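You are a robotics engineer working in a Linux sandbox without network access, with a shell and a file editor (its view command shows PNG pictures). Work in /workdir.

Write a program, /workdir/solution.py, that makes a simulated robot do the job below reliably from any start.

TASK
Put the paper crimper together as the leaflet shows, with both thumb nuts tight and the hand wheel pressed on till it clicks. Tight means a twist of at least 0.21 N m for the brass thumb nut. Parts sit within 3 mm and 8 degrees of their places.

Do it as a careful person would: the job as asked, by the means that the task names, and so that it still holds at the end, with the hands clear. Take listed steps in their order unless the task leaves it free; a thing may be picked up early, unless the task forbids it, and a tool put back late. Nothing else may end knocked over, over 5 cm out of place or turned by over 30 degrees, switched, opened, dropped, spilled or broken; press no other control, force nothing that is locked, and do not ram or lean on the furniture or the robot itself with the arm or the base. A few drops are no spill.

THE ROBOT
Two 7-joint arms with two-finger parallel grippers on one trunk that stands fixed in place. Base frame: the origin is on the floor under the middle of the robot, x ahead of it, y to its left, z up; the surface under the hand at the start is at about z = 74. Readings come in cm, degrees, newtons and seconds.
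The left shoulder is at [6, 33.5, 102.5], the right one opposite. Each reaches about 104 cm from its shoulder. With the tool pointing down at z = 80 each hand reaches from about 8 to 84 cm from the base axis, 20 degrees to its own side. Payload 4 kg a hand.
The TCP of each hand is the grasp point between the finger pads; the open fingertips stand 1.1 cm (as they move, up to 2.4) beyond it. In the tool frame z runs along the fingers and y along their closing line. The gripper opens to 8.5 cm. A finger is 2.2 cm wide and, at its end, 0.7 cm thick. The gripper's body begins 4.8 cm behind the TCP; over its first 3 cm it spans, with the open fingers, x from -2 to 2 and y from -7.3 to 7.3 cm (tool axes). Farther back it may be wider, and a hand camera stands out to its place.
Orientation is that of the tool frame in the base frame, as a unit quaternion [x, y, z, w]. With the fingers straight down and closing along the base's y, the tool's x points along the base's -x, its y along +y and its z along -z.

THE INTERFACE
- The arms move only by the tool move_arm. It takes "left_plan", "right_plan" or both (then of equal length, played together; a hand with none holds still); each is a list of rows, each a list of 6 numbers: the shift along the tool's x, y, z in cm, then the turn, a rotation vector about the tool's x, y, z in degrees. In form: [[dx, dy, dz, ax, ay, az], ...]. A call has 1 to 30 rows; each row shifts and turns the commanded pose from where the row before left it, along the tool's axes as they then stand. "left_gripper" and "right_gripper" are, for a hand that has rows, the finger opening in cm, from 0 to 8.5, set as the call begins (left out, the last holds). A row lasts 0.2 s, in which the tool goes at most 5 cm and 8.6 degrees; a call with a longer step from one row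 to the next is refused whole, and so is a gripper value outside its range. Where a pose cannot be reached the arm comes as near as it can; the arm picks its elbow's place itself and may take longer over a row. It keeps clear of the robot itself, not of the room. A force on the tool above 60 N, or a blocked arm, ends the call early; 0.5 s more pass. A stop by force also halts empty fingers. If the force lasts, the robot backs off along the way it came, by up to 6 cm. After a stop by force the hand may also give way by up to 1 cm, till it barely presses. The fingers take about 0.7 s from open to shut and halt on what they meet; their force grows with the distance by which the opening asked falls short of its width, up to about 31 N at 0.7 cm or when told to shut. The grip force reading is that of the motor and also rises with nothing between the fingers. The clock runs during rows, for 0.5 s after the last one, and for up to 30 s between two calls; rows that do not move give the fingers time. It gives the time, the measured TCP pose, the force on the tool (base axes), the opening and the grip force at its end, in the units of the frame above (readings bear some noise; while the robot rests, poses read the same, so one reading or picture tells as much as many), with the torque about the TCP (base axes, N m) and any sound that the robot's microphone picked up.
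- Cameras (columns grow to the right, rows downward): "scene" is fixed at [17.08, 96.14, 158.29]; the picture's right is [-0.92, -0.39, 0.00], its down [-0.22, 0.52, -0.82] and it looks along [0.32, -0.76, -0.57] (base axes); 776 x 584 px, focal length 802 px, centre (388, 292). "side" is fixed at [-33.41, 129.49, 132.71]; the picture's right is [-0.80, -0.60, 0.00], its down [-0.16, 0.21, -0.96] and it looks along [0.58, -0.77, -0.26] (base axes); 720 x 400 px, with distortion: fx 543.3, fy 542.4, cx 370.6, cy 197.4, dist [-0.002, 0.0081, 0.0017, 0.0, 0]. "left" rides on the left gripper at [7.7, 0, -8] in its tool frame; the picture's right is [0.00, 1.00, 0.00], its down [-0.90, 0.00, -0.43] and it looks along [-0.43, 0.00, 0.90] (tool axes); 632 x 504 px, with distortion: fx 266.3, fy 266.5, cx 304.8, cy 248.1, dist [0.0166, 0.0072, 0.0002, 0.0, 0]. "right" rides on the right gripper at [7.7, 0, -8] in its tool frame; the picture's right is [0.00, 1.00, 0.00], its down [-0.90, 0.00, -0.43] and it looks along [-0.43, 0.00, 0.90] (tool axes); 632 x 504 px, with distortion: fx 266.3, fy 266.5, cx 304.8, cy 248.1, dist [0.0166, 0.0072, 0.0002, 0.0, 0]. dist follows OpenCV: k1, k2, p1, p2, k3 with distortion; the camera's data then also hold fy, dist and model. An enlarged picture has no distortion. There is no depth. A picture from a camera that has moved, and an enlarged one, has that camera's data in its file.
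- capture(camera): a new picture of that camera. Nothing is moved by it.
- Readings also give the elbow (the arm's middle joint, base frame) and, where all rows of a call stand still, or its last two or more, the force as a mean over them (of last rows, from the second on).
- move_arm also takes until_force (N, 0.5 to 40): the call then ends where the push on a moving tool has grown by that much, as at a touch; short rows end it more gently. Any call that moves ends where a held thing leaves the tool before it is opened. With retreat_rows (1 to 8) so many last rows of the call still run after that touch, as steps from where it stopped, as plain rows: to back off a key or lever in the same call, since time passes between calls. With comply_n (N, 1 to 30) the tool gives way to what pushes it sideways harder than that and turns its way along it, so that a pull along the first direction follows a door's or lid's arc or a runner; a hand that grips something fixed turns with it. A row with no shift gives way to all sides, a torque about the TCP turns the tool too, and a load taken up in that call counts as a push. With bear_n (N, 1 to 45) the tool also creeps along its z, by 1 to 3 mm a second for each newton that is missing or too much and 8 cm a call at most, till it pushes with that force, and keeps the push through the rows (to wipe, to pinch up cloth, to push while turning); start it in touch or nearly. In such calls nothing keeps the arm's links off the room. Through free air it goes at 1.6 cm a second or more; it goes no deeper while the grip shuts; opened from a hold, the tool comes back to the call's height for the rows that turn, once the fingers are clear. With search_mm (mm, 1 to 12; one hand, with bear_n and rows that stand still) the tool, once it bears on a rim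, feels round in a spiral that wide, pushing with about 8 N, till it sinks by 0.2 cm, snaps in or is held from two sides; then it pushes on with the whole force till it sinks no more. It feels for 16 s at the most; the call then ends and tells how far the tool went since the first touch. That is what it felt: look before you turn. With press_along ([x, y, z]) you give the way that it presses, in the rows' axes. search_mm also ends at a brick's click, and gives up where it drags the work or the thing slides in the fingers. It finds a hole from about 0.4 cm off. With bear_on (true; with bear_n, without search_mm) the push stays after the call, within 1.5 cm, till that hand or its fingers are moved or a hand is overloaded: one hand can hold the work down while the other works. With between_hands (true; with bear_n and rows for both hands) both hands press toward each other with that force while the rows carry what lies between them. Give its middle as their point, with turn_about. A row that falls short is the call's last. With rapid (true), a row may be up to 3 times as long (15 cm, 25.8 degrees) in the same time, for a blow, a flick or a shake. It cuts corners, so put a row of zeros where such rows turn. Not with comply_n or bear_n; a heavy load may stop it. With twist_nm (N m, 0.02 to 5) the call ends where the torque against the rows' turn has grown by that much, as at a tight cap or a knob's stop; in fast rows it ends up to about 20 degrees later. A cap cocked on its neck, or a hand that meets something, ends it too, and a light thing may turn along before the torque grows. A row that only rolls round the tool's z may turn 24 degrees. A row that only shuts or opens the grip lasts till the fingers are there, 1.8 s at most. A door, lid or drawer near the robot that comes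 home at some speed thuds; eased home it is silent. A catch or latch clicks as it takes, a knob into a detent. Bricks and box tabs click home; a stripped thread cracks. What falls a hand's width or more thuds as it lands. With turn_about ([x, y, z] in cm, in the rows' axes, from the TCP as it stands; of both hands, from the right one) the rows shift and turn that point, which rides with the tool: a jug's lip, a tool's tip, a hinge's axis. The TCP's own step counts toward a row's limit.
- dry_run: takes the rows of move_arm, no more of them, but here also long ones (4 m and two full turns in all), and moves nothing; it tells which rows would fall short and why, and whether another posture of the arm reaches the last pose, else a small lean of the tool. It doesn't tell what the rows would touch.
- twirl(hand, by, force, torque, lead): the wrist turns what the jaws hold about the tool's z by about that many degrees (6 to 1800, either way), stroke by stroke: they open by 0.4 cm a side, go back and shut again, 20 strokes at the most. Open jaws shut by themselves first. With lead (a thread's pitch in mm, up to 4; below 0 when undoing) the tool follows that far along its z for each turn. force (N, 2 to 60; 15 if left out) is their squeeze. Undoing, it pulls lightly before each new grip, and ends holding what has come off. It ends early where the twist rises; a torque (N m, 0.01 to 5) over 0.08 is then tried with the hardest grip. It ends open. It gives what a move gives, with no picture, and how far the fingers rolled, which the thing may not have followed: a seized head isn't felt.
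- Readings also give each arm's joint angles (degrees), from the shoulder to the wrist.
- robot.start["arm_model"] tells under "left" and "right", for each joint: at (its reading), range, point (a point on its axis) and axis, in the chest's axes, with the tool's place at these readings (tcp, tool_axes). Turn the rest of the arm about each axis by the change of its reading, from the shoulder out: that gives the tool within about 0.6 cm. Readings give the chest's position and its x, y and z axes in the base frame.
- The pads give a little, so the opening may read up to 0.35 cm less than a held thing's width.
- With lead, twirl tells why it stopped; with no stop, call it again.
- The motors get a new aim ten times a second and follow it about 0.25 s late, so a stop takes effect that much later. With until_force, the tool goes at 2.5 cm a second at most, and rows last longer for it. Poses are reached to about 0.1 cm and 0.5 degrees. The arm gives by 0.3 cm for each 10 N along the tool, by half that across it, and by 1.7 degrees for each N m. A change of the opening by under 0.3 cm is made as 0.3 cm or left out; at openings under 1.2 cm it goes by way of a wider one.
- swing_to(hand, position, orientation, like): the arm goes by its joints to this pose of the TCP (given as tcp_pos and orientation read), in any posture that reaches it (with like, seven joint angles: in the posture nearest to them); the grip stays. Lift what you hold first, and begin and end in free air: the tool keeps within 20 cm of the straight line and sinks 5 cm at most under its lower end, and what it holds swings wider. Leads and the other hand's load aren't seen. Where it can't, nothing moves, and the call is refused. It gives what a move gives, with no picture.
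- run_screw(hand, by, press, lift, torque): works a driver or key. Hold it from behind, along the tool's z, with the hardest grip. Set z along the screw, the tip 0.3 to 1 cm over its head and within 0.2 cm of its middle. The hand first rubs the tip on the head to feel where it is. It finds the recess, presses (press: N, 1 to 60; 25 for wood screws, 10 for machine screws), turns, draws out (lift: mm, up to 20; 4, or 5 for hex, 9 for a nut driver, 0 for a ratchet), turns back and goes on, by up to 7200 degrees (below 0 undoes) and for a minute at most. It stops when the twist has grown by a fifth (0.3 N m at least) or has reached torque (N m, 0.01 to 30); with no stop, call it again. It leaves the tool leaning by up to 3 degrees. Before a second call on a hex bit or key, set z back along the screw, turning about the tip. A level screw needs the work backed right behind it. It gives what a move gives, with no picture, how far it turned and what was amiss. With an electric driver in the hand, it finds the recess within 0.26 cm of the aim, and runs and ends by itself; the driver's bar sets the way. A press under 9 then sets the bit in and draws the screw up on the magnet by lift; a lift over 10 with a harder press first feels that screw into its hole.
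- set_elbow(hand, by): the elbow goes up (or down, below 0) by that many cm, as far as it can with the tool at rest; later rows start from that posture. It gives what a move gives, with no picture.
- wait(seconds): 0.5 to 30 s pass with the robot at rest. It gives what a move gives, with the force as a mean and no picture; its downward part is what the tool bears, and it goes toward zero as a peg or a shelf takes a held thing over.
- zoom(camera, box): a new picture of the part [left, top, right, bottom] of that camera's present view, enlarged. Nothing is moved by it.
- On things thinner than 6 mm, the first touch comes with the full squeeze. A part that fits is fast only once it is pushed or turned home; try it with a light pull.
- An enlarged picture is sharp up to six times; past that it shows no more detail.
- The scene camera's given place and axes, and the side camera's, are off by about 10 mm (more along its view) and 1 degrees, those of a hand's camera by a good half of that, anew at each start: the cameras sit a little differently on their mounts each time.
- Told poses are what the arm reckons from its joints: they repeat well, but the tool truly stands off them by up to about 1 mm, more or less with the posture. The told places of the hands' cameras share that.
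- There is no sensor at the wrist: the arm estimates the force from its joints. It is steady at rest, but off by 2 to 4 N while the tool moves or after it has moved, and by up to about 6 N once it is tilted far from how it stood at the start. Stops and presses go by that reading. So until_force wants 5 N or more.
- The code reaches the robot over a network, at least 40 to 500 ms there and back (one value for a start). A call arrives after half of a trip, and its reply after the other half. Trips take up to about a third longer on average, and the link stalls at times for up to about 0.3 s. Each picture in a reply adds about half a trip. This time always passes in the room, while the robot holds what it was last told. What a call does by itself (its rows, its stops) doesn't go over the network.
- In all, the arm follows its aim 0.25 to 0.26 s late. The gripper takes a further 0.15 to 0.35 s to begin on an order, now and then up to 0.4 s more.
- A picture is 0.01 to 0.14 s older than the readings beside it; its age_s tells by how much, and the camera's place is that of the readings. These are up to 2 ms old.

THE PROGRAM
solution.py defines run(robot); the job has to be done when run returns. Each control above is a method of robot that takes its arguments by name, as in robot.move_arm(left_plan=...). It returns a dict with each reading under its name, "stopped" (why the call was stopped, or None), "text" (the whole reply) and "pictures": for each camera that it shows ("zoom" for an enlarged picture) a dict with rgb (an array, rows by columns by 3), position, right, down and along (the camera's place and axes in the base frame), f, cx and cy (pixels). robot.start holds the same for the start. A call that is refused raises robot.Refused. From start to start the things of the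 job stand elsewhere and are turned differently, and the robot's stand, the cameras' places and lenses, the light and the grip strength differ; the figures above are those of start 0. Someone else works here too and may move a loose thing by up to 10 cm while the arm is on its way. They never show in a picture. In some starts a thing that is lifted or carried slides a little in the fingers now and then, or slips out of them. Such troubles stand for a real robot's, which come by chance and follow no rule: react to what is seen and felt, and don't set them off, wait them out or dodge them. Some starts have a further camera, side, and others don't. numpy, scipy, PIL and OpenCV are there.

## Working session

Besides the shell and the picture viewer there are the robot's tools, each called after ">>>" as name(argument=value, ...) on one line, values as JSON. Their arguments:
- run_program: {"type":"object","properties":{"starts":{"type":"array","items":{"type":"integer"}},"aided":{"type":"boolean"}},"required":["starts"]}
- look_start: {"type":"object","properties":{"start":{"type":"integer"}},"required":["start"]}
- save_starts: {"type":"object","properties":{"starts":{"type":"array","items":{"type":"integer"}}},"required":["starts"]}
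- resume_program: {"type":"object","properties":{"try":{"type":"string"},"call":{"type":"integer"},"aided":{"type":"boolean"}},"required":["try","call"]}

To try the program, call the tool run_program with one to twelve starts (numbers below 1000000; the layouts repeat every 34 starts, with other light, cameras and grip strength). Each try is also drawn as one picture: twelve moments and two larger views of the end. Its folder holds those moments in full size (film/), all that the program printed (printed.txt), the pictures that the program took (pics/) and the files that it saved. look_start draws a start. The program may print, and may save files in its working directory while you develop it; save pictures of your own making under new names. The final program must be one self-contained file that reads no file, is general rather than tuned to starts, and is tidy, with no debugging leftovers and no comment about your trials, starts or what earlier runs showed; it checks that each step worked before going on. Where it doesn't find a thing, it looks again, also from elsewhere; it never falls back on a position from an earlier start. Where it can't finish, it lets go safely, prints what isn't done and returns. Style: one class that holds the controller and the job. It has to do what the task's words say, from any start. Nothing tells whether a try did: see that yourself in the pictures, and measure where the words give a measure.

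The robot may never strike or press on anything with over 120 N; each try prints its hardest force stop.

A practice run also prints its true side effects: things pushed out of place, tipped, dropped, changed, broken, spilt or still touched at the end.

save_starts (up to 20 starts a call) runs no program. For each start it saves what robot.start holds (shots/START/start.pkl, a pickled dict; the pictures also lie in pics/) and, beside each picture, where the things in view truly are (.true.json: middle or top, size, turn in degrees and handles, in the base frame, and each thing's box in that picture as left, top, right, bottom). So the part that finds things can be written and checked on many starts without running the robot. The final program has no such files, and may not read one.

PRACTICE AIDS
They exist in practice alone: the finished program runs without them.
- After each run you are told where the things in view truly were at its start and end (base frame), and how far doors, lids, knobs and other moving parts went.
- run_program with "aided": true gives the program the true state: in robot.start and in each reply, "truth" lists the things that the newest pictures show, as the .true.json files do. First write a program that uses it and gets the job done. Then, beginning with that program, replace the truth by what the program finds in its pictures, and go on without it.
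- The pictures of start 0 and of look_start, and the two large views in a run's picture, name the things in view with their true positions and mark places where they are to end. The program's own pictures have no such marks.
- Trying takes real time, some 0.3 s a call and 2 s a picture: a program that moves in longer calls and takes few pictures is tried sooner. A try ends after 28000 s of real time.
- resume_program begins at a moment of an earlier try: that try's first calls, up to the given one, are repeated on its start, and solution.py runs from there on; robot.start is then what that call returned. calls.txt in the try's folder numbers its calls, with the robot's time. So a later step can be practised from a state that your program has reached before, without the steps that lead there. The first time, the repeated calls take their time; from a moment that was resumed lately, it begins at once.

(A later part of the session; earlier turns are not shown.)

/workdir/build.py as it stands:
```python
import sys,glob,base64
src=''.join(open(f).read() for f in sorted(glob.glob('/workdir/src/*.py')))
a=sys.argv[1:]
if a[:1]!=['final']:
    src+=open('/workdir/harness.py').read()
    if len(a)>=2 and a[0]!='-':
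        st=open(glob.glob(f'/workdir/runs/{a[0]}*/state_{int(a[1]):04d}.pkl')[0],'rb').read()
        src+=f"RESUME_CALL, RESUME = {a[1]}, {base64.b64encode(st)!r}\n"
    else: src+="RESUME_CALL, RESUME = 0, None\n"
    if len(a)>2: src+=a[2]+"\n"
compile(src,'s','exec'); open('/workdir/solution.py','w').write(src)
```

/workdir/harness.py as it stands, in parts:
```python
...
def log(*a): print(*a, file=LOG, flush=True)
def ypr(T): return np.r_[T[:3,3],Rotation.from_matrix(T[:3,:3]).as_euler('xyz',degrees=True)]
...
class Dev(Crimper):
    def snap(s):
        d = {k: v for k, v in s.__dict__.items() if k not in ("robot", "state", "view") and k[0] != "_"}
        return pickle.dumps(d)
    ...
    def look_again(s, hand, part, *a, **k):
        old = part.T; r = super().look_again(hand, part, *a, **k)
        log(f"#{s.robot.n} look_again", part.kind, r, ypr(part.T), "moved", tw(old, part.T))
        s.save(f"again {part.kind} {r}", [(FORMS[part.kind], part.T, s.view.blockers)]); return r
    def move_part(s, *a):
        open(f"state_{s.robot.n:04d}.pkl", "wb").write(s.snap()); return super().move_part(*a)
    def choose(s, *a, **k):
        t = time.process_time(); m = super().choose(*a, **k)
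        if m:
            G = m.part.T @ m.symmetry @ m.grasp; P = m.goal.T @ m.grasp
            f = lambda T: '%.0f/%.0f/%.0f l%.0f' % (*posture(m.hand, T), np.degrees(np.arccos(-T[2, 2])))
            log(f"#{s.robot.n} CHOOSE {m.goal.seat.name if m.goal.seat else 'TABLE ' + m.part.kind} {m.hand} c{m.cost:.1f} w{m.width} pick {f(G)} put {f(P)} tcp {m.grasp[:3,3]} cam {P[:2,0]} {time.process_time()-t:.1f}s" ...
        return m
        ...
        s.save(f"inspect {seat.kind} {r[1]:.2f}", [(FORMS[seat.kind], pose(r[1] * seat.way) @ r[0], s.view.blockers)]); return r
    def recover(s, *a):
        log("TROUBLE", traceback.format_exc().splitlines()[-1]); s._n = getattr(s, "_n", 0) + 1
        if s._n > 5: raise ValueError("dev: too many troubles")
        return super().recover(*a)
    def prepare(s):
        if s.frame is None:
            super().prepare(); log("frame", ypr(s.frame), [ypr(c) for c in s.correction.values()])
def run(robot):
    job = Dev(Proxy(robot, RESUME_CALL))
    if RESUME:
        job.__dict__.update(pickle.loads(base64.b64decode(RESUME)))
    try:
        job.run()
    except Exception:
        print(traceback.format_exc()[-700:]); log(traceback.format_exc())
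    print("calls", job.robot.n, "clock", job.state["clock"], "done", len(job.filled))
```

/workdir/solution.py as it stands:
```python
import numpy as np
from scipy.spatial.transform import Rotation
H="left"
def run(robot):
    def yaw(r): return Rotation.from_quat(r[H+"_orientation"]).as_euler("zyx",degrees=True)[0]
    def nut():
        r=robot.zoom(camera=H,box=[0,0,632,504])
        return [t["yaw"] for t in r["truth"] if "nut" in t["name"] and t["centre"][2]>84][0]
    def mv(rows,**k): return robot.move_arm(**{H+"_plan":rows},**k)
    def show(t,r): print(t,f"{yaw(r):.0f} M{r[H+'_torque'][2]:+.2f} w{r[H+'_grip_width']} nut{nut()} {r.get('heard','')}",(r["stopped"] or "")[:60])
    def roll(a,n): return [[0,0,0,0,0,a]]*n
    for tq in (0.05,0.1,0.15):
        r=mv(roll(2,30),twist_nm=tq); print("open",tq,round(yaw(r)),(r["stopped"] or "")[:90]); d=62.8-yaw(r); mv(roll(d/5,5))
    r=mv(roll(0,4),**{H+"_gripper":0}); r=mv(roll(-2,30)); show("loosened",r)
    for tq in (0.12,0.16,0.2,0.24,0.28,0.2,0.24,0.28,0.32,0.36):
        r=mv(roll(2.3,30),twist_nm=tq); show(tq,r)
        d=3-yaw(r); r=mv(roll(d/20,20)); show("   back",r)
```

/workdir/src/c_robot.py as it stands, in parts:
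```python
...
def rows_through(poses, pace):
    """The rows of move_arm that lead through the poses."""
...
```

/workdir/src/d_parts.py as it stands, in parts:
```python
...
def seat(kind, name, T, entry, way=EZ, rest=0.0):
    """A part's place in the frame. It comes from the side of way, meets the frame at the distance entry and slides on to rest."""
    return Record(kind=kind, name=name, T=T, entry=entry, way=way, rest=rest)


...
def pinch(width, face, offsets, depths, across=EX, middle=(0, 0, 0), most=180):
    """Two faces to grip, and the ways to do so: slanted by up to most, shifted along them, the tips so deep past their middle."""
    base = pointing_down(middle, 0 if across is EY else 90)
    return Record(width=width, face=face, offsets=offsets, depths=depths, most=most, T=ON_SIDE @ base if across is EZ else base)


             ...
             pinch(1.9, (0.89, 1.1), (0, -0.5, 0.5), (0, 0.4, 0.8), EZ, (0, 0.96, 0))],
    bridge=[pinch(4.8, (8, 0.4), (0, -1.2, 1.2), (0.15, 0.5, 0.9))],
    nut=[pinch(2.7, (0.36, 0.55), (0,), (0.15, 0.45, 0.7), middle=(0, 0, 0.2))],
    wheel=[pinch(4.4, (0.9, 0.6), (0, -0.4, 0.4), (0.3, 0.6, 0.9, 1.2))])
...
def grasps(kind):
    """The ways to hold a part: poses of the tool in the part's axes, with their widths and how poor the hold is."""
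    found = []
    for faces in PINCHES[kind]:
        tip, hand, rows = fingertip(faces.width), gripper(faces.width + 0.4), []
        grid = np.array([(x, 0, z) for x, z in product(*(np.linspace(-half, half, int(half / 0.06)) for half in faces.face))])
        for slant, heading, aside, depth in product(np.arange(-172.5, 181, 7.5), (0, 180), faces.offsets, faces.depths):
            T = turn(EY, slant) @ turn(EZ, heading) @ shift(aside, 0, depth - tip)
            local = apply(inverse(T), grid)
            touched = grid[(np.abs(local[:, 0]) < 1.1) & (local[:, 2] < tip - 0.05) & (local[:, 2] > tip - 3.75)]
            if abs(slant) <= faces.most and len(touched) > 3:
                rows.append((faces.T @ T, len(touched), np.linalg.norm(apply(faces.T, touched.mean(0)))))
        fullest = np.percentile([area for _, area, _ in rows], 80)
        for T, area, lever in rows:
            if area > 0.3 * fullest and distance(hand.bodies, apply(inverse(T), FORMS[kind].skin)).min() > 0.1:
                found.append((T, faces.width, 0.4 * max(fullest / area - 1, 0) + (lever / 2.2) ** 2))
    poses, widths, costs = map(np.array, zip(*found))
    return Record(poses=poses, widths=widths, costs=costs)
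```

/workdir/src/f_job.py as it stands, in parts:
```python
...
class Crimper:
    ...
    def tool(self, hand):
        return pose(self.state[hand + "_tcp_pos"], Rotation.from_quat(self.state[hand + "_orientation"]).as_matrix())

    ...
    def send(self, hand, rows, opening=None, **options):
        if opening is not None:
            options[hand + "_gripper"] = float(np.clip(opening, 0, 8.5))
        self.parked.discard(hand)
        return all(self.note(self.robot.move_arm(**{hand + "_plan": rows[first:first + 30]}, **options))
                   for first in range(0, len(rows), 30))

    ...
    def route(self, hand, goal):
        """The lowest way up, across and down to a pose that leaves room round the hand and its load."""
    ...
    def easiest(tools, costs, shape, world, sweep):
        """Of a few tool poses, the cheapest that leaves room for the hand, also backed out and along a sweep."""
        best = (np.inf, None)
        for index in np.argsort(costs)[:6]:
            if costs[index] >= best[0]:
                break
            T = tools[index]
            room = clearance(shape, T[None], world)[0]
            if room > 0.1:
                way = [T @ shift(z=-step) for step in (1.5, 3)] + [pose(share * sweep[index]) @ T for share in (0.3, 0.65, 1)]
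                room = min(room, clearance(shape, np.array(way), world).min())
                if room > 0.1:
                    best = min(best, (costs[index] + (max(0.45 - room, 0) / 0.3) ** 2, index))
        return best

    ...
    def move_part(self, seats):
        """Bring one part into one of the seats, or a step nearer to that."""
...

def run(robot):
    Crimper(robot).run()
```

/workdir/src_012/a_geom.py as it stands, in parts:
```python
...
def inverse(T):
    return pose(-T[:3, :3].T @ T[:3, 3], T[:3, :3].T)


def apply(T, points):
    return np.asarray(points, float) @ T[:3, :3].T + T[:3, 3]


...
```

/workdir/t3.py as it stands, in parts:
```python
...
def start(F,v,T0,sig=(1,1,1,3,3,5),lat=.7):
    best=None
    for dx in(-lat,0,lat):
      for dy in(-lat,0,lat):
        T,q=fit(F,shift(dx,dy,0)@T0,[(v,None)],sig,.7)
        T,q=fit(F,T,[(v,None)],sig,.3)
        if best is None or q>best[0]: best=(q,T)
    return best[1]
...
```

```bash
cd /workdir; cat > ed.py <<'E'
R,D,F,J,V,G='src/c_robot.py','src/d_parts.py','src/e_find.py','src/f_job.py','src/b_vision.py','src/a_geom.py'
def sub(f,a,b,n=1):
    s=open(f).read(); assert s.count(a)>=1,(f,a); open(f,'w').write(s.replace(a,b) if n==0 else s.replace(a,b,n))
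def between(f,a,b,new):
    s=open(f).read(); i=s.index(a); j=s.index(b,i); open(f,'w').write(s[:i]+new+s[j:])
E
python3 - <<'E'
from ed import *
sub(D,"bridge=[pinch(4.8, (8, 0.4), (0, -1.2, 1.2), (0.15, 0.5, 0.9))]","bridge=[pinch(4.8, (8, 0.4), (0, -1.2, 1.2), (-0.8, -0.5, -0.2, 0.15, 0.5, 0.9))]")
sub(D,"nut=[pinch(2.7, (0.36, 0.55), (0,), (0.15, 0.45, 0.7), middle=(0, 0, 0.2))]","nut=[pinch(2.7, (0.36, 0.55), (0, -0.5, 0.5, -0.8, 0.8), (0.15, 0.3, 0.45, 0.7), middle=(0, 0, 0.2))]")
sub(D,"rows.append((faces.T @ T, len(touched), np.linalg.norm(apply(faces.T, touched.mean(0)))))","rows.append((faces.T @ T, len(touched), np.linalg.norm(apply(faces.T, touched.mean(0))), aside))")
sub(D,"[area for _, area, _ in rows]","[row[1] for row in rows]")
sub(D,"for T, area, lever in rows:","for T, area, lever, aside in rows:")
sub(D,"area > 0.3 * fullest","area > 0.2 * fullest")
sub(D,"+ (lever / 2.2) ** 2))","+ (lever / 2.2) ** 2 + 0.1 * abs(aside)))")
sub(J,'''        best = (np.inf, None)
        for index in np.argsort(costs)[:6]:''','''        best, order = (np.inf, None), np.argsort(costs)[:np.isfinite(costs).sum()]
        for index in [*order[:3], *order[3::len(order) // 10 + 1]]:''')
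H='harness.py'
sub(H,"np.arccos(-T[2, 2])","np.arccos(min(1, -T[2, 2]))")
sub(H,'''    def recover(s, *a):
        log("TROUBLE", traceback.format_exc().splitlines()[-1]); s._n = getattr(s, "_n", 0) + 1
        if s._n > 5: raise ValueError("dev: too many troubles")
        return super().recover(*a)
''','''    def recover(s, *a):
        open(f"state_{s.robot.n:04d}.pkl", "wb").write(s.snap())
        s._n = s._n + 1 if getattr(s, "_f", -1) == len(s.filled) else 1; s._f = len(s.filled)
        if s._n > 4: raise ValueError("dev: too many troubles")
        super().recover(*a); log("  found", [(p.kind, np.round(ypr(inverse(s.frame) @ p.T), 1).tolist(), bool(p.seat)) for p in s.parts if p.kind == a[0][0].kind])
    def follow(s, hand, goal, opening=None):
        if s.held and s.held.hand == hand and getattr(s, "_f", -1) != len(s.filled) and RNG.random() < DROP:
            rows = rows_through([s.aim[hand], *s.route(hand, goal)], 3); k = int(RNG.integers(0, len(rows) + 1))
            if k: s.send(hand, rows[:k])
            s.send(hand, (rows[k:] + [[0.0] * 6] * 3)[:3], s.held.width + 1.2); s.send(hand, [[0.0] * 6], 0); s.aim[hand] = s.tool(hand)
            raise RuntimeError(f"dev drop {s.held.kind} {k}/{len(rows)} at {np.round(apply(inverse(s.frame), s.tool(hand)[:3, 3]))}")
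        return super().follow(hand, goal, opening)
    def twirl(s, hand, degrees, **k):
        if FAST: super().twirl(hand, 300, **k); s._tight = True; return True
        return super().twirl(hand, degrees, **k)
''')
sub(H,'''s.view.blockers)]); return r
    def recover''','''s.view.blockers)])
        return (r[0], 0, r[2]) if FAST and getattr(s, "_tight", 0) and seat.kind == "nut" else r
    def recover''')
sub(H,'''open(f"state_{s.robot.n:04d}.pkl", "wb").write(s.snap()); return super().move_part(*a)''','''s._tight = False; open(f"state_{s.robot.n:04d}.pkl", "wb").write(s.snap()); return super().move_part(*a)''')
sub(H,'''def run(robot):
''','''DROP, FAST, _print = 0, False, print
def print(*a, **k):
    if "file" in k: return _print(*a, **k)
    log("PRINT", *a); _print(*[str(x).replace("Looking again, because", "T:") for x in a])
def run(robot):
    global RNG
    RNG = np.random.default_rng(int(np.asarray(robot.start["pictures"]["scene"]["rgb"], int).sum()) if "scene" in robot.start.get("pictures", {}) else 1)
''')
sub(H,"print(traceback.format_exc()[-700:])","print(traceback.format_exc()[-260:])")
E
export OMP_NUM_THREADS=1 OPENBLAS_NUM_THREADS=1; (timeout 500 python3 t15.py 1 5 nut bridge > o1.txt 2>&1 &  timeout 500 python3 t15.py 2 12 wheel > o2.txt 2>&1; wait); cat o1.txt o2.txt | sort -k2,3 -s | cut -c1-110 | grep -v "wheel.*S"
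```

```text
ok   bridge 0 bridge [69.5 -6.5] [ -4. -28.] 145 Sr1 0s
ok   bridge 0 bridge [69.5  8.5] [  8. -23.] -71 Sr5 0s
ok   bridge 0 bridge [64.5 -6.5] [ -0. -23.] -1 Sr1 0s
ok   bridge 0 bridge [59.5 -6.5] [-9. 20.] -171 Sr1 0s
ok   nut 0 right thumb [59.5  1. ] [-15.  34.] 112 Sl0 1s
ok   nut 0 left thumb  [54.5 -6.5] [ 2. 21.] -139 Sl0 0s
ok   nut 0 left thumb  [69.5  8.5] [-10. -37.] -128 Tr0 Sl0 1s
ok   nut 0 left thumb  [69.5  8.5] [ 10. -33.] -63 Tr1 Sl0 1s
ok   nut 0 left thumb  [59.5 -6.5] [ 8. 22.] -87 Sl0 0s
ok   nut 1 left thumb  [69.5  8.5] [ 3. 27.] -147 Tl11 Tr7 Sl0 2s
ok   nut 1 right thumb [59.5 -6.5] [ 10. -17.] 77 Tr11 Tl7 Sr0 1s
ok   nut 1 left thumb  [59.5 -6.5] [-9. 15.] 64 Tr11 Tl7 Sr0 2s
ok   nut 1 right thumb [59.5  8.5] [13. 14.] -180 Tl0 Tr11 Tr7 Sl0 3s
ok   nut 2 right thumb [54.5 -6.5] [ -1. -13.] -76 Tl6 Sr0 1s
ok   nut 2 right thumb [64.5  1. ] [ 15. -27.] 174 Tr2 Tr7 Sr0 2s
ok   nut 2 left thumb  [59.5  1. ] [-20. -18.] 152 Tl7 Sl0 1s
ok   nut 2 left thumb  [64.5 -6.5] [-12. -28.] -178 Tl7 Sl0 1s
FAIL bridge 0 bridge [69.5  1. ] [ 4. 32.] -62 NONE 0s
FAIL bridge 1 bridge [59.5  8.5] [-14.  36.] 6 Tl1 Tl1 Tl1 Tl1 Tl1 2s
FAIL bridge 1 bridge [59.5 -6.5] [-17.  27.] 130 Tl1 Tl1 Tl1 Tl1 Tl1 2s
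FAIL bridge 1 bridge [69.5  1. ] [  4. -19.] 97 Tr1 Tl1 Tl1 Tl1 Tl1 2s
FAIL bridge 1 bridge [54.5 -6.5] [ -7. -30.] -107 Tr1 Tl1 Tl1 Tl1 Tl1 1s
FAIL bridge 1 bridge [69.5  8.5] [-2. 36.] -77 Tl1 Tl1 Tl1 Tl1 Tl1 1s
FAIL nut 1 left thumb  [69.5  8.5] [10. -7.] -162 NONE 1s
FAIL nut 2 left thumb  [54.5  8.5] [10.  1.] -176 NONE 1s
FAIL wheel 1 hand wheel [64.5  1. ] [11. -5.] -39 NONE 1s
```

```bash
cd /workdir; python3 - <<'E'
from ed import *
sub(D,"area > 0.2 * fullest","area > 0.14 * fullest")
sub(D,"middle=(0, 0, 0.2))]","middle=(0, 0, 0.2)),\n         pinch(1.5, (0.55, 0.55), (0, -0.5, 0.5), (0.2, 0.6), EZ)]")
E
export OMP_NUM_THREADS=1 OPENBLAS_NUM_THREADS=1; (timeout 500 python3 t15.py 1 3 bridge > o1.txt 2>&1 &  timeout 500 python3 t13.py 12 9 > o2.txt 2>&1; wait); cat o1.txt; cut -c1-120 o2.txt; python3 build.py - - "DROP, FAST = 0.3, True"
```

```text
ok   bridge 0 bridge [59.5  1. ] [-14.  36.] -174 Sl1 0s
ok   bridge 1 bridge [59.5 -6.5] [ -3. -33.] 51 Tr1 Tr17 Sr1 1s
ok   bridge 0 bridge [69.5  8.5] [  1. -18.] -58 Sr5 0s
ok   bridge 1 bridge [64.5  1. ] [-2. 19.] -127 Tl1 Tr17 Sl1 1s
ok   bridge 0 bridge [64.5  8.5] [-3. 30.] 152 Sl1 0s
ok   bridge 1 bridge [64.5  1. ] [-19.  13.] 151 Tl17 Sl1 0s
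{'wood': 1292, 'purple': 266, 'teal': 266, 'bearing': 5472, 'bridge': 772, 'nut': 2496, 'wheel': 1152} 1.845116376876831
== 12 [54.5 -1.5]
rear wooden block          l c0.1 w4.2 pick 47/-79/36 l0 put 65/-57/64 l0 tcp [ 0. -0. -1.] cam [ 0. -1.] 0.1 s
front wooden block         r c0.2 w4.2 pick 50/-52/41 l0 put 54/53/47 l0 tcp [ 0. -0. -1.] cam [-0.  1.] 0.0 s
purple roller              l c0.6 w3.0 pick 64/-80/62 l0 put 60/-54/57 l0 tcp [-0.   0.   1.8] cam [-0. -1.] 0.5 s
lower left bearing block   l c0.8 w3.7 pick 43/-5/32 l0 put 57/30/54 l0 tcp [-0.  -0.  -2.5] cam [1. 0.] 1.6 s
lower right bearing block  l c1.2 w3.7 pick 51/-10/42 l0 put 65/-139/68 l0 tcp [-0.  -0.  -2.5] cam [-1.  0.] 1.7 s
teal roller                r c0.2 w3.0 pick 64/81/61 l0 put 59/57/58 l0 tcp [-0.   0.   1.5] cam [0. 1.] 0.1 s
upper right bearing block  r c1.3 w3.7 pick 43/50/31 l0 put 56/-27/57 l0 tcp [-0.  -0.  -2.5] cam [1. 0.] 2.7 s
TABLE bearing              l c2.5 w2.2 pick 71/44/79 l12 put 40/117/23 l23 tcp [-0.  -0.3  2.2] cam [ 0.9 -0. ] 1.4 s
upper left bearing block   l c0.6 w2.2 pick 48/48/37 l0 put 57/118/57 l0 tcp [-0.   1.6  2.2] cam [0. 1.] 0.7 s
bridge                     l c0.1 w4.8 pick 57/102/50 l0 put 62/-54/65 l0 tcp [-0.   0.   1.7] cam [-0. -1.] 0.0 s
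right thumb nut            r c0.3 w2.7 pick 44/-80/33 l0 put 58/3/62 l0 tcp [-0.   0.   2.1] cam [0.9 0.5] 0.6 s
left thumb nut             r c0.7 w2.7 pick 57/-65/53 l15 put 64/-9/69 l0 tcp [-0.  -0.5  2.3] cam [0.9 0.5] 0.3 s
hand wheel                 r c0.1 w4.4 pick 54/89/47 l0 put 54/66/51 l0 tcp [-0.  -0.4  1.3] cam [0. 1.] 0.6 s
== 9 [69.5  3.5]
front wooden block         l c0.2 w4.2 pick 48/68/29 l8 put 66/-63/65 l0 tcp [ 0. -0. -1.] cam [ 0. -1.] 0.1 s
rear wooden block          l c3.6 w4.2 pick 72/91/78 l22 put 71/-81/74 l23 tcp [ 0.   0.6 -1.5] cam [ 0.  -0.9] 0.1 s
purple roller              l c1.6 w3.0 pick 70/-93/58 l17 put 69/-70/71 l8 tcp [-0.   0.2  1.8] cam [-0. -1.] 0.6 s
lower left bearing block   l c1.0 w3.7 pick 65/7/63 l0 put 68/20/74 l0 tcp [-0.  -0.  -2.5] cam [1. 0.] 2.9 s
lower right bearing block  l c1.9 w3.7 pick 53/90/41 l15 put 67/39/58 l15 tcp [0.6 0.  2.4] cam [ 1. -0.] 0.5 s
teal roller                r c1.3 w3.0 pick 70/85/59 l17 put 67/62/59 l12 tcp [-0.  -0.2  1.8] cam [-0.  1.] 0.1 s
upper left bearing block   l c0.8 w2.2 pick 61/30/56 l0 put 68/-72/76 l0 tcp [ 0.   1.6 -2.2] cam [ 0. -1.] 0.5 s
TABLE bearing              l c0.2 w3.7 pick 64/-34/61 l0 put 55/33/46 l0 tcp [0.  0.  2.2] cam [1. 0.] 0.9 s
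upper right bearing block  r c1.2 w2.2 pick 63/44/63 l8 put 69/-109/75 l8 tcp [-0.   1.8  2.1] cam [-0. -1.] 0.3 s
bridge                     l c1.6 w4.8 pick 71/-90/77 l8 put 70/-69/78 l8 tcp [-0.   0.2  1.6] cam [-0. -1.] 0.1 s
left thumb nut             l c0.3 w2.7 pick 54/-0/45 l0 put 68/-9/77 l0 tcp [-0.   0.5  2.1] cam [ 0.9 -0.5] 0.4 s
right thumb nut            r c3.4 w2.7 pick 56/-92/49 l0 put 73/5/93 l0 tcp [-0.  -0.8  2.1] cam [0.9 0.5] 0.1 s
hand wheel                 r c0.3 w4.4 pick 65/-96/57 l8 put 66/65/62 l8 tcp [ 0.  -0.4 -1.3] cam [-0.  1.] 0.8 s
```

>>> run_program(starts=[4,5,6,7,8,9,10,11,12,13,14,15])

```text
start 4: the program ran to its end; ended at 900 s after 413 calls; force stops 0; side effects: none; picture: runs/017_start4/film.png
truly, at the start (base frame, cm): wooden feed block middle [59.1, 27.3, 76.5], turned 179.0 degrees; wooden feed block middle [58.4, -17.5, 76.4], turned -146.0 degrees; purple crimping roller middle [83.8, 27.0, 76.7], turned -2.0 degrees; teal crimping roller middle [83.8, -20.1, 76.7], turned 3.0 degrees; bearing block middle [70.1, 27.8, 75.9], turned -49.0 degrees; bearing block middle [69.4, 41.5, 75.1], turned 11.0 degrees; bearing block middle [75.6, 40.5, 75.6], turned 95.0 degrees; bearing block middle [60.2, 20.5, 75.9], turned -73.0 degrees; crimper bridge middle [76.5, 27.0, 76.3], turned -90.0 degrees; brass thumb nut middle [64.5, -27.5, 75.6], turned 45.0 degrees; brass thumb nut middle [69.5, -28.5, 75.6], turned 104.0 degrees; red hand wheel middle [75.0, -27.4, 77.1], turned 0.0 degrees; crimper frame middle [69.5, 3.5, 80.4], turned -90.0 degrees; crimper project board middle [74.0, 3.5, 75.7], turned -90.0 degrees
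truly, at the end (base frame, cm): wooden feed block middle [64.2, 3.9, 78.0], turned 90.0 degrees; wooden feed block middle [75.0, 4.0, 78.0], turned 90.0 degrees; purple crimping roller middle [69.7, 4.0, 78.3], turned -180.0 degrees; teal crimping roller middle [69.7, 3.1, 81.4], turned 177.0 degrees; bearing block middle [69.6, 11.4, 79.8], turned 90.0 degrees; bearing block middle [69.7, -3.4, 82.9], turned -90.0 degrees; bearing block middle [69.6, 11.4, 82.9], turned 90.0 degrees; bearing block middle [69.6, -3.4, 79.8], turned -90.0 degrees; crimper bridge middle [69.7, 3.9, 84.4], turned -90.0 degrees; brass thumb nut middle [71.1, -2.8, 86.1], turned 105.0 degrees; brass thumb nut middle [68.1, 10.6, 86.1], turned -135.0 degrees; red hand wheel middle [69.7, -6.2, 81.4], turned 0.0 degrees
T: dev drop bearing 3/26 at [ 1. 24. 17.]
T: dev drop bearing 8/21 at [-10.  19.   7.]
T: the upper right bearing block won't go in
T: dev drop bridge 3/21 at [ 7. 24. 15.]
T: dev drop nut 1/21 at [ -6. -31.  13.]
calls 413 clock 899.7 done 12

start 5: the program ran to its end; ended at 928 s after 395 calls; force stops 0; side effects: none; picture: runs/017_start5/film.png
truly, at the start (base frame, cm): wooden feed block middle [49.7, 8.3, 76.6], turned -161.0 degrees; wooden feed block middle [50.4, -24.2, 76.6], turned 28.0 degrees; purple crimping roller middle [73.8, 17.0, 76.7], turned -4.0 degrees; teal crimping roller middle [73.8, -30.1, 76.7], turned 1.0 degrees; bearing block middle [67.7, 30.1, 75.7], turned 93.0 degrees; bearing block middle [59.4, 7.6, 75.9], turned -70.0 degrees; bearing block middle [57.0, 18.5, 75.9], turned -94.0 degrees; bearing block middle [63.1, 32.1, 75.1], turned 170.0 degrees; crimper bridge middle [66.5, 17.0, 76.3], turned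 -90.0 degrees; brass thumb nut middle [66.5, -32.9, 75.6], turned -18.0 degrees; brass thumb nut middle [48.4, -35.8, 74.7], turned 1.0 degrees; red hand wheel middle [65.0, -37.4, 77.1], turned 0.0 degrees; crimper frame middle [59.5, -6.5, 80.4], turned -90.0 degrees; crimper project board middle [64.0, -6.5, 75.7], turned -90.0 degrees
truly, at the end (base frame, cm): wooden feed block middle [54.1, -6.3, 78.0], turned -90.0 degrees; wooden feed block middle [65.1, -6.3, 78.0], turned 90.0 degrees; purple crimping roller middle [59.5, -6.4, 78.3], turned 0.0 degrees; teal crimping roller middle [59.5, -7.3, 81.4], turned 0.0 degrees; bearing block middle [59.6, 1.0, 82.9], turned 90.0 degrees; bearing block middle [59.5, 1.1, 79.8], turned 90.0 degrees; bearing block middle [59.5, -13.7, 79.8], turned -90.0 degrees; bearing block middle [59.5, -13.7, 82.9], turned -90.0 degrees; crimper bridge middle [59.6, -6.3, 84.4], turned 90.0 degrees; brass thumb nut middle [58.0, 0.3, 86.1], turned 15.0 degrees; brass thumb nut middle [61.0, -13.1, 85.6], turned 106.0 degrees; red hand wheel middle [59.5, -16.5, 81.4], turned 0.0 degrees
T: dev drop wood 10/20 at [ 4. -2. 16.]
T: dev drop bearing 25/33 at [-0. 11. 17.]
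T: dev drop bearing 5/20 at [-3. 10. 17.]
T: the bearing has left the fingers
T: dev drop nut 19/21 at [ 1. -7. 15.]
T: the nut has left the fingers
calls 395 clock 928.1 done 12

start 6: the program ran to its end; ended at 954 s after 372 calls; force stops 0; side effects: none; picture: runs/017_start6/film.png
truly, at the start (base frame, cm): wooden feed block middle [57.1, 22.2, 76.6], turned -4.0 degrees; wooden feed block middle [62.2, -34.3, 76.6], turned 77.0 degrees; purple crimping roller middle [78.8, 22.0, 76.7], turned -3.0 degrees; teal crimping roller middle [78.8, -25.1, 76.7], turned 2.0 degrees; bearing block middle [52.9, 10.8, 75.0], turned 2.0 degrees; bearing block middle [63.9, 12.7, 75.9], turned -105.0 degrees; bearing block middle [64.8, 20.7, 75.9], turned 90.0 degrees; bearing block middle [57.3, 36.8, 75.0], turned -131.0 degrees; crimper bridge middle [71.5, 22.0, 76.3], turned -90.0 degrees; brass thumb nut middle [59.9, -18.8, 75.6], turned -153.0 degrees; brass thumb nut middle [53.0, -16.9, 74.7], turned 24.0 degrees; red hand wheel middle [70.0, -32.4, 77.1], turned 0.0 degrees; crimper frame middle [64.5, -1.5, 80.4], turned -90.0 degrees; crimper project board middle [69.0, -1.5, 75.7], turned -90.0 degrees
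truly, at the end (base frame, cm): wooden feed block middle [70.0, -1.4, 78.0], turned 90.0 degrees; wooden feed block middle [59.1, -1.4, 78.0], turned 90.0 degrees; purple crimping roller middle [64.5, -1.4, 78.3], turned -180.0 degrees; teal crimping roller middle [64.6, -2.3, 81.4], turned 180.0 degrees; bearing block middle [64.6, 6.0, 79.8], turned 90.0 degrees; bearing block middle [64.5, 6.0, 82.9], turned 90.0 degrees; bearing block middle [64.6, -8.8, 82.9], turned -90.0 degrees; bearing block middle [64.6, -8.8, 79.8], turned -90.0 degrees; crimper bridge middle [64.6, -1.4, 84.4], turned -90.0 degrees; brass thumb nut middle [66.1, -8.1, 86.1], turned 16.0 degrees; brass thumb nut middle [63.0, 5.3, 86.1], turned 75.0 degrees; red hand wheel middle [64.6, -11.6, 81.4], turned 0.0 degrees
T: dev drop wood 8/23 at [-7. 13. 16.]
T: dev drop purple 0/22 at [14. 24. 11.]
T: dev drop bearing 14/16 at [ 0.  7. 13.]
T: dev drop bridge 6/21 at [ 5. 19. 16.]
calls 372 clock 953.9 done 12

start 7: the program ran to its end; ended at 631 s after 281 calls; force stops 0; side effects: none; picture: runs/017_start7/film.png
truly, at the start (base frame, cm): wooden feed block middle [61.0, 14.4, 76.6], turned 180.0 degrees; wooden feed block middle [53.8, -33.2, 76.4], turned 141.0 degrees; purple crimping roller middle [78.8, 17.0, 76.7], turned -5.0 degrees; teal crimping roller middle [78.8, -30.1, 76.7], turned 1.0 degrees; bearing block middle [56.1, 27.2, 75.9], turned -25.0 degrees; bearing block middle [63.3, 20.0, 75.9], turned -105.0 degrees; bearing block middle [71.4, 32.2, 75.0], turned 176.0 degrees; bearing block middle [63.1, 28.8, 75.9], turned -28.0 degrees; crimper bridge middle [71.5, 17.0, 76.3], turned -90.0 degrees; brass thumb nut middle [73.8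, -30.6, 75.6], turned -93.0 degrees; brass thumb nut middle [66.8, -20.3, 75.6], turned -49.0 degrees; red hand wheel middle [70.0, -37.4, 77.1], turned 0.0 degrees; crimper frame middle [64.5, -6.5, 80.4], turned -90.0 degrees
truly, at the end (base frame, cm): wooden feed block middle [70.1, -6.5, 78.0], turned -90.0 degrees; wooden feed block middle [59.1, -6.4, 78.0], turned -90.0 degrees; purple crimping roller middle [64.5, -6.4, 78.3], turned 180.0 degrees; teal crimping roller middle [64.6, -7.3, 81.4], turned 180.0 degrees; bearing block middle [64.6, -13.7, 82.9], turned -90.0 degrees; bearing block middle [64.5, -13.8, 79.8], turned -90.0 degrees; bearing block middle [64.5, 1.0, 79.8], turned 90.0 degrees; bearing block middle [64.5, 1.0, 82.9], turned 90.0 degrees; crimper bridge middle [64.5, -6.4, 84.4], turned -90.0 degrees; brass thumb nut middle [63.0, 0.3, 86.1], turned -15.0 degrees; brass thumb nut middle [66.0, -13.1, 86.1], turned 75.0 degrees; red hand wheel middle [64.6, -16.5, 81.4], turned 0.0 degrees
T: dev drop nut 3/25 at [  9. -24.  17.]
T: dev drop nut 1/16 at [  3. -14.  13.]
calls 281 clock 631.0 done 12

start 8: the program ran to its end; ended at 504 s after 144 calls; force stops 0; side effects: none; picture: runs/017_start8/film.png
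truly, at the start (base frame, cm): wooden feed block middle [49.6, 19.5, 76.6], turned 161.0 degrees; wooden feed block middle [53.6, -32.8, 76.6], turned 25.0 degrees; purple crimping roller middle [73.8, 22.0, 76.7], turned -1.0 degrees; teal crimping roller middle [73.8, -25.1, 76.7], turned 4.0 degrees; bearing block middle [52.6, 29.0, 75.9], turned -97.0 degrees; bearing block middle [48.7, 11.4, 75.4], turned -110.0 degrees; bearing block middle [59.4, 22.2, 75.9], turned -140.0 degrees; bearing block middle [55.6, -15.9, 75.9], turned 100.0 degrees; crimper bridge middle [66.5, 22.0, 76.3], turned -90.0 degrees; brass thumb nut middle [60.8, -20.3, 75.6], turned 32.0 degrees; brass thumb nut middle [53.1, -25.9, 75.6], turned 12.0 degrees; red hand wheel middle [65.0, -32.4, 77.1], turned 0.0 degrees; crimper frame middle [59.5, -1.5, 80.4], turned -90.0 degrees; crimper project board middle [64.0, -1.5, 75.7], turned -90.0 degrees
truly, at the end (base frame, cm): wooden feed block middle [69.0, -3.5, 77.4], turned -90.0 degrees; wooden feed block middle [54.1, -1.5, 78.0], turned 90.0 degrees; purple crimping roller middle [73.8, 22.0, 76.7], turned -3.0 degrees; teal crimping roller middle [73.8, -25.1, 76.7], turned 3.0 degrees; bearing block middle [52.6, 29.0, 75.9], turned -97.0 degrees; bearing block middle [48.7, 11.4, 75.4], turned -110.0 degrees; bearing block middle [59.4, 22.2, 75.9], turned -140.0 degrees; bearing block middle [55.6, -15.9, 75.9], turned 100.0 degrees; crimper bridge middle [66.5, 22.0, 76.3], turned -90.0 degrees; brass thumb nut middle [60.8, -20.3, 75.6], turned 32.0 degrees; brass thumb nut middle [53.1, -25.9, 75.6], turned 12.0 degrees; red hand wheel middle [65.0, -32.4, 77.1], turned 0.0 degrees; crimper frame middle [59.5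, -1.5, 80.4], turned -90.0 degrees; crimper project board middle [64.0, -1.5, 75.7], turned -90.0 degrees
T: dev drop wood 30/30 at [ 5. -0.  6.]
T: dev drop wood 22/27 at [ 6.  0. 10.]
T: no rear wooden block is found within reach
T: no rear wooden block is found within reach
T: no rear wooden block is found within reach
T: no rear wooden block is found within reach
in fit_parts
    self.recover(seats)
    ~~~~~~~~~~~~^^^^^^^
  File "solution.py", line 1426, in recover
    if s._n > 4: raise ValueError("dev: too many troubles")
                 ^^^^^^^^^^^^^^^^^^^^^^^^^^^^^^^^^^^^^^^^^^
ValueError: dev: too many troubles

calls 144 clock 503.7 done 1

start 9: the program ran to its end; ended at 1012 s after 406 calls; force stops 0; side effects: none; picture: runs/017_start9/film.png
truly, at the start (base frame, cm): wooden feed block middle [57.8, 26.4, 76.3], turned -123.0 degrees; wooden feed block middle [62.0, -14.0, 76.6], turned -144.0 degrees; purple crimping roller middle [83.8, 27.0, 76.7], turned -5.0 degrees; teal crimping roller middle [83.8, -20.1, 76.7], turned 0.0 degrees; bearing block middle [61.3, 37.4, 75.9], turned -21.0 degrees; bearing block middle [67.5, 37.9, 75.9], turned -147.0 degrees; bearing block middle [69.8, 25.7, 75.9], turned 90.0 degrees; bearing block middle [67.2, 16.7, 75.9], turned 41.0 degrees; crimper bridge middle [76.5, 27.0, 76.3], turned -90.0 degrees; brass thumb nut middle [58.3, 17.8, 74.7], turned 73.0 degrees; brass thumb nut middle [61.4, -25.5, 75.6], turned -173.0 degrees; red hand wheel middle [75.0, -27.4, 77.1], turned 0.0 degrees; crimper frame middle [69.5, 3.5, 80.4], turned -90.0 degrees; crimper project board middle [74.0, 3.5, 75.7], turned -90.0 degrees
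truly, at the end (base frame, cm): wooden feed block middle [64.1, 3.8, 78.0], turned 90.0 degrees; wooden feed block middle [75.1, 3.8, 78.0], turned -90.0 degrees; purple crimping roller middle [69.6, 3.8, 78.3], turned 180.0 degrees; teal crimping roller middle [69.6, 3.0, 81.4], turned 178.0 degrees; bearing block middle [69.6, -3.5, 79.8], turned -90.0 degrees; bearing block middle [69.6, -3.5, 82.9], turned -90.0 degrees; bearing block middle [69.6, 11.3, 79.8], turned 90.0 degrees; bearing block middle [69.6, 11.3, 82.9], turned 90.0 degrees; crimper bridge middle [69.6, 3.8, 84.4], turned -90.0 degrees; brass thumb nut middle [68.0, 10.6, 86.1], turned 135.0 degrees; brass thumb nut middle [71.2, -2.9, 85.6], turned -105.0 degrees; red hand wheel middle [69.6, -6.3, 81.4], turned 0.0 degrees
T: the lower right bearing block won't go in
T: dev drop bearing 2/23 at [-20.  -0.  12.]
T: dev drop nut 10/15 at [-3.  8. 17.]
T: dev drop nut 16/21 at [ 0. -9. 17.]
calls 406 clock 1011.8 done 12

start 10: the program ran to its end; ended at 917 s after 364 calls; force stops 0; side effects: none; picture: runs/017_start10/film.png
truly, at the start (base frame, cm): wooden feed block middle [52.8, 23.8, 76.3], turned 53.0 degrees; wooden feed block middle [55.5, -14.0, 76.6], turned 149.0 degrees; purple crimping roller middle [78.8, 27.0, 76.7], turned -4.0 degrees; teal crimping roller middle [78.8, -20.1, 76.7], turned 1.0 degrees; bearing block middle [66.9, 38.3, 75.9], turned -77.0 degrees; bearing block middle [53.9, 38.4, 75.5], turned -178.0 degrees; bearing block middle [62.1, 26.6, 75.9], turned -178.0 degrees; bearing block middle [63.2, 18.2, 75.9], turned -23.0 degrees; crimper bridge middle [71.5, 27.0, 76.3], turned -90.0 degrees; brass thumb nut middle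 [53.3, 7.9, 74.7], turned 70.0 degrees; brass thumb nut middle [56.7, -27.3, 75.6], turned -175.0 degrees; red hand wheel middle [70.0, -27.4, 77.1], turned 0.0 degrees; crimper frame middle [64.5, 3.5, 80.4], turned -90.0 degrees; crimper project board middle [69.0, 3.5, 75.7], turned -90.0 degrees
truly, at the end (base frame, cm): wooden feed block middle [70.0, 3.6, 78.0], turned 90.0 degrees; wooden feed block middle [59.0, 3.5, 78.0], turned 90.0 degrees; purple crimping roller middle [64.6, 3.7, 78.3], turned 0.0 degrees; teal crimping roller middle [64.5, 2.7, 81.4], turned 1.0 degrees; bearing block middle [64.5, -3.8, 82.9], turned -90.0 degrees; bearing block middle [64.5, -3.8, 79.8], turned -90.0 degrees; bearing block middle [64.5, 11.0, 79.8], turned 90.0 degrees; bearing block middle [64.5, 11.0, 82.9], turned 90.0 degrees; crimper bridge middle [64.6, 3.5, 84.4], turned 90.0 degrees; brass thumb nut middle [63.0, 10.3, 86.1], turned -16.0 degrees; brass thumb nut middle [66.0, -3.1, 86.1], turned -15.0 degrees; red hand wheel middle [64.5, -6.5, 81.4], turned 0.0 degrees
T: dev drop wood 1/15 at [ -9. -15.  14.]
T: dev drop wood 2/26 at [-12.  20.  15.]
T: dev drop bearing 15/30 at [ 1. 12. 17.]
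T: dev drop bridge 1/30 at [ 7. 24. 13.]
T: dev drop nut 10/12 at [-18.   0.   5.]
calls 364 clock 917.3 done 12

start 11: the program ran to its end; ended at 875 s after 365 calls; force stops 0; side effects: none; picture: runs/017_start11/film.png
truly, at the start (base frame, cm): wooden feed block middle [48.0, 27.8, 76.3], turned 139.0 degrees; wooden feed block middle [48.6, -10.3, 76.3], turned -76.0 degrees; purple crimping roller middle [73.8, 32.0, 76.7], turned -2.0 degrees; teal crimping roller middle [73.8, -15.1, 76.7], turned 3.0 degrees; bearing block middle [57.3, 37.4, 75.9], turned -46.0 degrees; bearing block middle [68.9, 43.4, 75.9], turned 49.0 degrees; bearing block middle [48.5, 45.2, 75.0], turned 70.0 degrees; bearing block middle [57.8, 29.2, 75.9], turned 121.0 degrees; crimper bridge middle [66.5, 32.0, 76.3], turned -90.0 degrees; brass thumb nut middle [55.7, -26.6, 75.6], turned -21.0 degrees; brass thumb nut middle [59.0, -18.2, 75.6], turned -113.0 degrees; red hand wheel middle [65.0, -22.4, 77.1], turned 0.0 degrees; crimper frame middle [59.5, 8.5, 80.4], turned -90.0 degrees; crimper project board middle [64.0, 8.5, 75.7], turned -90.0 degrees
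truly, at the end (base frame, cm): wooden feed block middle [54.0, 8.5, 78.0], turned 90.0 degrees; wooden feed block middle [65.1, 8.5, 78.0], turned -90.0 degrees; purple crimping roller middle [59.6, 8.6, 78.3], turned 0.0 degrees; teal crimping roller middle [59.5, 7.7, 81.4], turned 0.0 degrees; bearing block middle [59.6, 1.2, 79.8], turned -90.0 degrees; bearing block middle [59.6, 1.2, 82.9], turned -90.0 degrees; bearing block middle [59.5, 16.0, 82.9], turned 90.0 degrees; bearing block middle [59.5, 16.0, 79.8], turned 90.0 degrees; crimper bridge middle [59.6, 8.7, 84.4], turned 90.0 degrees; brass thumb nut middle [58.0, 15.3, 86.1], turned 165.0 degrees; brass thumb nut middle [61.0, 1.9, 86.1], turned -76.0 degrees; red hand wheel middle [59.6, -1.5, 81.4], turned 0.0 degrees
T: dev drop bearing 22/24 at [ 0.  9. 13.]
T: the upper left bearing block won't go in
  return _methods._mean(a, axis=axis, dtype=dtype,
  ret = um.true_divide(
T: dev drop bridge 10/30 at [ 8. 20. 11.]
T: dev drop nut 6/23 at [ -3. -30.  17.]
T: the nut has left the fingers
calls 365 clock 875.1 done 12

start 12: the program ran to its end; ended at 669 s after 285 calls; force stops 0; side effects: none; picture: runs/017_start12/film.png
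truly, at the start (base frame, cm): wooden feed block middle [49.7, 17.8, 76.6], turned -99.0 degrees; wooden feed block middle [53.7, -18.5, 76.6], turned -35.0 degrees; purple crimping roller middle [68.8, 22.0, 76.7], turned -5.0 degrees; teal crimping roller middle [68.8, -25.1, 76.7], turned 1.0 degrees; bearing block middle [47.8, 29.9, 75.9], turned 80.0 degrees; bearing block middle [74.3, 28.6, 75.5], turned 34.0 degrees; bearing block middle [56.0, 27.3, 75.9], turned 73.0 degrees; bearing block middle [42.9, -12.1, 75.0], turned -10.0 degrees; crimper bridge middle [61.5, 22.0, 76.3], turned -90.0 degrees; brass thumb nut middle [49.5, -30.4, 75.6], turned -166.0 degrees; brass thumb nut middle [60.7, -38.8, 74.9], turned 28.0 degrees; red hand wheel middle [60.0, -32.4, 77.1], turned 0.0 degrees; crimper frame middle [54.5, -1.5, 80.4], turned -90.0 degrees; crimper project board middle [59.0, -1.5, 75.7], turned -90.0 degrees
truly, at the end (base frame, cm): wooden feed block middle [49.1, -1.4, 78.0], turned -90.0 degrees; wooden feed block middle [60.1, -1.3, 78.0], turned 90.0 degrees; purple crimping roller middle [54.5, -1.4, 78.3], turned 2.0 degrees; teal crimping roller middle [54.5, -2.3, 81.4], turned 1.0 degrees; bearing block middle [54.5, -8.7, 79.8], turned -90.0 degrees; bearing block middle [54.5, 6.0, 82.9], turned 90.0 degrees; bearing block middle [54.5, 6.0, 79.8], turned 90.0 degrees; bearing block middle [54.5, -8.8, 82.9], turned -90.0 degrees; crimper bridge middle [54.5, -1.4, 84.4], turned 90.0 degrees; brass thumb nut middle [56.0, -8.1, 86.1], turned -105.0 degrees; brass thumb nut middle [53.0, 5.3, 86.1], turned 45.0 degrees; red hand wheel middle [54.6, -11.5, 81.4], turned -180.0 degrees
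T: the bearing has left the fingers
T: dev drop wheel 4/16 at [  4. -26.  14.]
calls 285 clock 668.9 done 12

start 13: the program ran to its end; ended at 868 s after 381 calls; force stops 0; side effects: none; picture: runs/017_start13/film.png
truly, at the start (base frame, cm): wooden feed block middle [54.6, 13.7, 76.6], turned 16.0 degrees; wooden feed block middle [56.2, -23.0, 76.6], turned -166.0 degrees; purple crimping roller middle [78.8, 22.0, 76.7], turned -1.0 degrees; teal crimping roller middle [78.8, -25.1, 76.7], turned 4.0 degrees; bearing block middle [67.9, 36.7, 75.1], turned 12.0 degrees; bearing block middle [57.2, 35.3, 75.6], turned 68.0 degrees; bearing block middle [64.0, 17.7, 75.9], turned 105.0 degrees; bearing block middle [64.8, 12.4, 75.9], turned -90.0 degrees; crimper bridge middle [71.5, 22.0, 76.3], turned -90.0 degrees; brass thumb nut middle [72.4, -24.6, 75.6], turned 26.0 degrees; brass thumb nut middle [61.5, -30.0, 75.6], turned -4.0 degrees; red hand wheel middle [70.0, -32.4, 77.1], turned 0.0 degrees; crimper frame middle [64.5, -1.5, 80.4], turned -90.0 degrees; crimper project board middle [69.0, -1.5, 75.7], turned -90.0 degrees
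truly, at the end (base frame, cm): wooden feed block middle [70.1, -1.2, 78.0], turned -90.0 degrees; wooden feed block middle [59.1, -1.3, 78.0], turned 90.0 degrees; purple crimping roller middle [64.5, -1.2, 78.3], turned -180.0 degrees; teal crimping roller middle [64.6, -2.1, 81.4], turned 1.0 degrees; bearing block middle [64.6, -8.5, 82.9], turned -90.0 degrees; bearing block middle [64.6, -8.5, 79.8], turned -90.0 degrees; bearing block middle [64.6, 6.3, 79.8], turned 90.0 degrees; bearing block middle [64.6, 6.3, 82.9], turned 90.0 degrees; crimper bridge middle [64.6, -1.3, 84.4], turned -90.0 degrees; brass thumb nut middle [63.0, 5.5, 86.1], turned -134.0 degrees; brass thumb nut middle [66.1, -7.9, 86.1], turned 43.0 degrees; red hand wheel middle [64.6, -11.3, 81.4], turned -180.0 degrees; crimper frame middle [64.5, -1.2, 80.4], turned -90.0 degrees; crimper project board middle [69.0, -1.4, 75.7], turned -90.0 degrees; crimper leaflet middle [95.1, -8.4, 87.3], turned -92.0 degrees
T: dev drop wood 15/17 at [-5.  0.  6.]
T: the right arm fell short on its way: None
T: dev drop purple 0/22 at [14. 24. 11.]
T: dev drop nut 15/17 at [ 2. -7. 15.]
T: dev drop wheel 1/16 at [  6. -31.  14.]
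llow(hand, goal, opening)
           ~~~~~~~~~~~~~~^^^^^^^^^^^^^^^^^^^^^
  File "solution.py", line 876, in follow
    raise RuntimeError(f"the {hand} arm fell short on its way: {self.state['stopped']}")
RuntimeError: the right arm fell short on its way: None

calls 381 clock 868.5 done 12

start 14: the program ran to its end; ended at 453 s after 162 calls; force stops 0; side effects: crimper block3 is still touched; picture: runs/017_start14/film.png
truly, at the start (base frame, cm): wooden feed block middle [58.8, 20.3, 76.4], turned 28.0 degrees; wooden feed block middle [60.3, -10.0, 76.6], turned -170.0 degrees; purple crimping roller middle [83.8, 27.0, 76.7], turned -5.0 degrees; teal crimping roller middle [83.8, -20.1, 76.7], turned 0.0 degrees; bearing block middle [75.8, 38.7, 75.9], turned 30.0 degrees; bearing block middle [68.6, 19.9, 75.9], turned 163.0 degrees; bearing block middle [69.8, 25.7, 75.9], turned 90.0 degrees; bearing block middle [58.9, 30.4, 75.4], turned 108.0 degrees; crimper bridge middle [76.5, 27.0, 76.3], turned -90.0 degrees; brass thumb nut middle [61.2, -22.1, 75.6], turned -96.0 degrees; brass thumb nut middle [68.6, -34.3, 74.7], turned 142.0 degrees; red hand wheel middle [75.0, -27.4, 77.1], turned 0.0 degrees; crimper frame middle [69.5, 3.5, 80.4], turned -90.0 degrees; crimper project board middle [74.0, 3.5, 75.7], turned -90.0 degrees
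truly, at the end (base frame, cm): wooden feed block middle [74.9, 3.6, 78.0], turned 90.0 degrees; wooden feed block middle [64.0, 3.4, 78.0], turned -90.0 degrees; purple crimping roller middle [69.5, 3.5, 78.3], turned 180.0 degrees; teal crimping roller middle [83.8, -20.1, 76.7], turned 7.0 degrees; bearing block middle [75.8, 38.7, 75.9], turned 30.0 degrees; bearing block middle [69.5, -2.9, 84.6], turned -110.0 degrees; bearing block middle [69.5, 10.8, 79.8], turned 90.0 degrees; bearing block middle [53.0, 2.3, 111.7], turned 105.0 degrees; crimper bridge middle [76.5, 27.0, 76.3], turned -90.0 degrees; brass thumb nut middle [61.2, -22.1, 75.6], turned -96.0 degrees; brass thumb nut middle [68.6, -34.3, 74.7], turned 142.0 degrees; red hand wheel middle [75.0, -27.4, 77.1], turned 0.0 degrees; crimper frame middle [69.5, 3.5, 80.4], turned -90.0 degrees; crimper project board middle [74.0, 3.5, 75.7], turned -90.0 degrees
T: dev drop wood 12/28 at [-8.  7. 16.]
T: dev drop bearing 21/25 at [-1. -7. 15.]
T: the lower right bearing block won't go in
T: the left arm fell short on its way: None
T: the left arm fell short on its way: None
T: the left arm fell short on its way: None
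in fit_parts
    self.recover(seats)
    ~~~~~~~~~~~~^^^^^^^
  File "solution.py", line 1426, in recover
    if s._n > 4: raise ValueError("dev: too many troubles")
                 ^^^^^^^^^^^^^^^^^^^^^^^^^^^^^^^^^^^^^^^^^^
ValueError: dev: too many troubles

calls 162 clock 453.4 done 4

start 15: the program ran to its end; ended at 1135 s after 459 calls; force stops 0; side effects: none; picture: runs/017_start15/film.png
truly, at the start (base frame, cm): wooden feed block middle [49.0, 26.7, 76.4], turned -122.0 degrees; wooden feed block middle [48.2, -8.5, 76.3], turned 122.0 degrees; purple crimping roller middle [73.8, 32.0, 76.7], turned -4.0 degrees; teal crimping roller middle [73.8, -15.1, 76.7], turned 0.0 degrees; bearing block middle [58.0, 27.7, 75.9], turned 65.0 degrees; bearing block middle [55.0, 37.1, 75.9], turned -173.0 degrees; bearing block middle [51.4, 46.9, 75.1], turned 173.0 degrees; bearing block middle [60.7, 22.5, 75.9], turned 148.0 degrees; crimper bridge middle [66.5, 32.0, 76.3], turned -90.0 degrees; brass thumb nut middle [50.8, -20.3, 75.6], turned 98.0 degrees; brass thumb nut middle [56.3, -28.9, 74.7], turned -17.0 degrees; red hand wheel middle [65.0, -22.4, 77.1], turned 0.0 degrees; crimper frame middle [59.5, 8.5, 80.4], turned -90.0 degrees; crimper project board middle [64.0, 8.5, 75.7], turned -90.0 degrees
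truly, at the end (base frame, cm): wooden feed block middle [54.0, 8.7, 78.0], turned -90.0 degrees; wooden feed block middle [65.0, 8.5, 78.0], turned -90.0 degrees; purple crimping roller middle [59.5, 8.5, 78.3], turned 178.0 degrees; teal crimping roller middle [59.6, 7.7, 81.4], turned 2.0 degrees; bearing block middle [59.5, 16.0, 79.8], turned 90.0 degrees; bearing block middle [59.5, 1.3, 79.8], turned -90.0 degrees; bearing block middle [59.5, 16.0, 82.9], turned 90.0 degrees; bearing block middle [59.5, 1.3, 82.9], turned -90.0 degrees; crimper bridge middle [59.6, 8.6, 84.4], turned 90.0 degrees; brass thumb nut middle [61.1, 1.9, 86.1], turned 135.0 degrees; brass thumb nut middle [58.0, 15.3, 86.1], turned 105.0 degrees; red hand wheel middle [59.6, -1.5, 81.4], turned -180.0 degrees
T: dev drop wood 13/26 at [ 1. -5. 16.]
T: dev drop wood 15/19 at [-5. -0.  8.]
T: dev drop bearing 13/17 at [-0.  9. 15.]
T: the bearing has left the fingers
T: dev drop bearing 17/26 at [-14.   7.   8.]
T: dev drop bridge 6/30 at [ 6. 21. 16.]
T: dev drop nut 18/31 at [ -3. -10.  17.]
T: dev drop wheel 2/16 at [  5. -30.  14.]
calls 459 clock 1135.0 done 12
```

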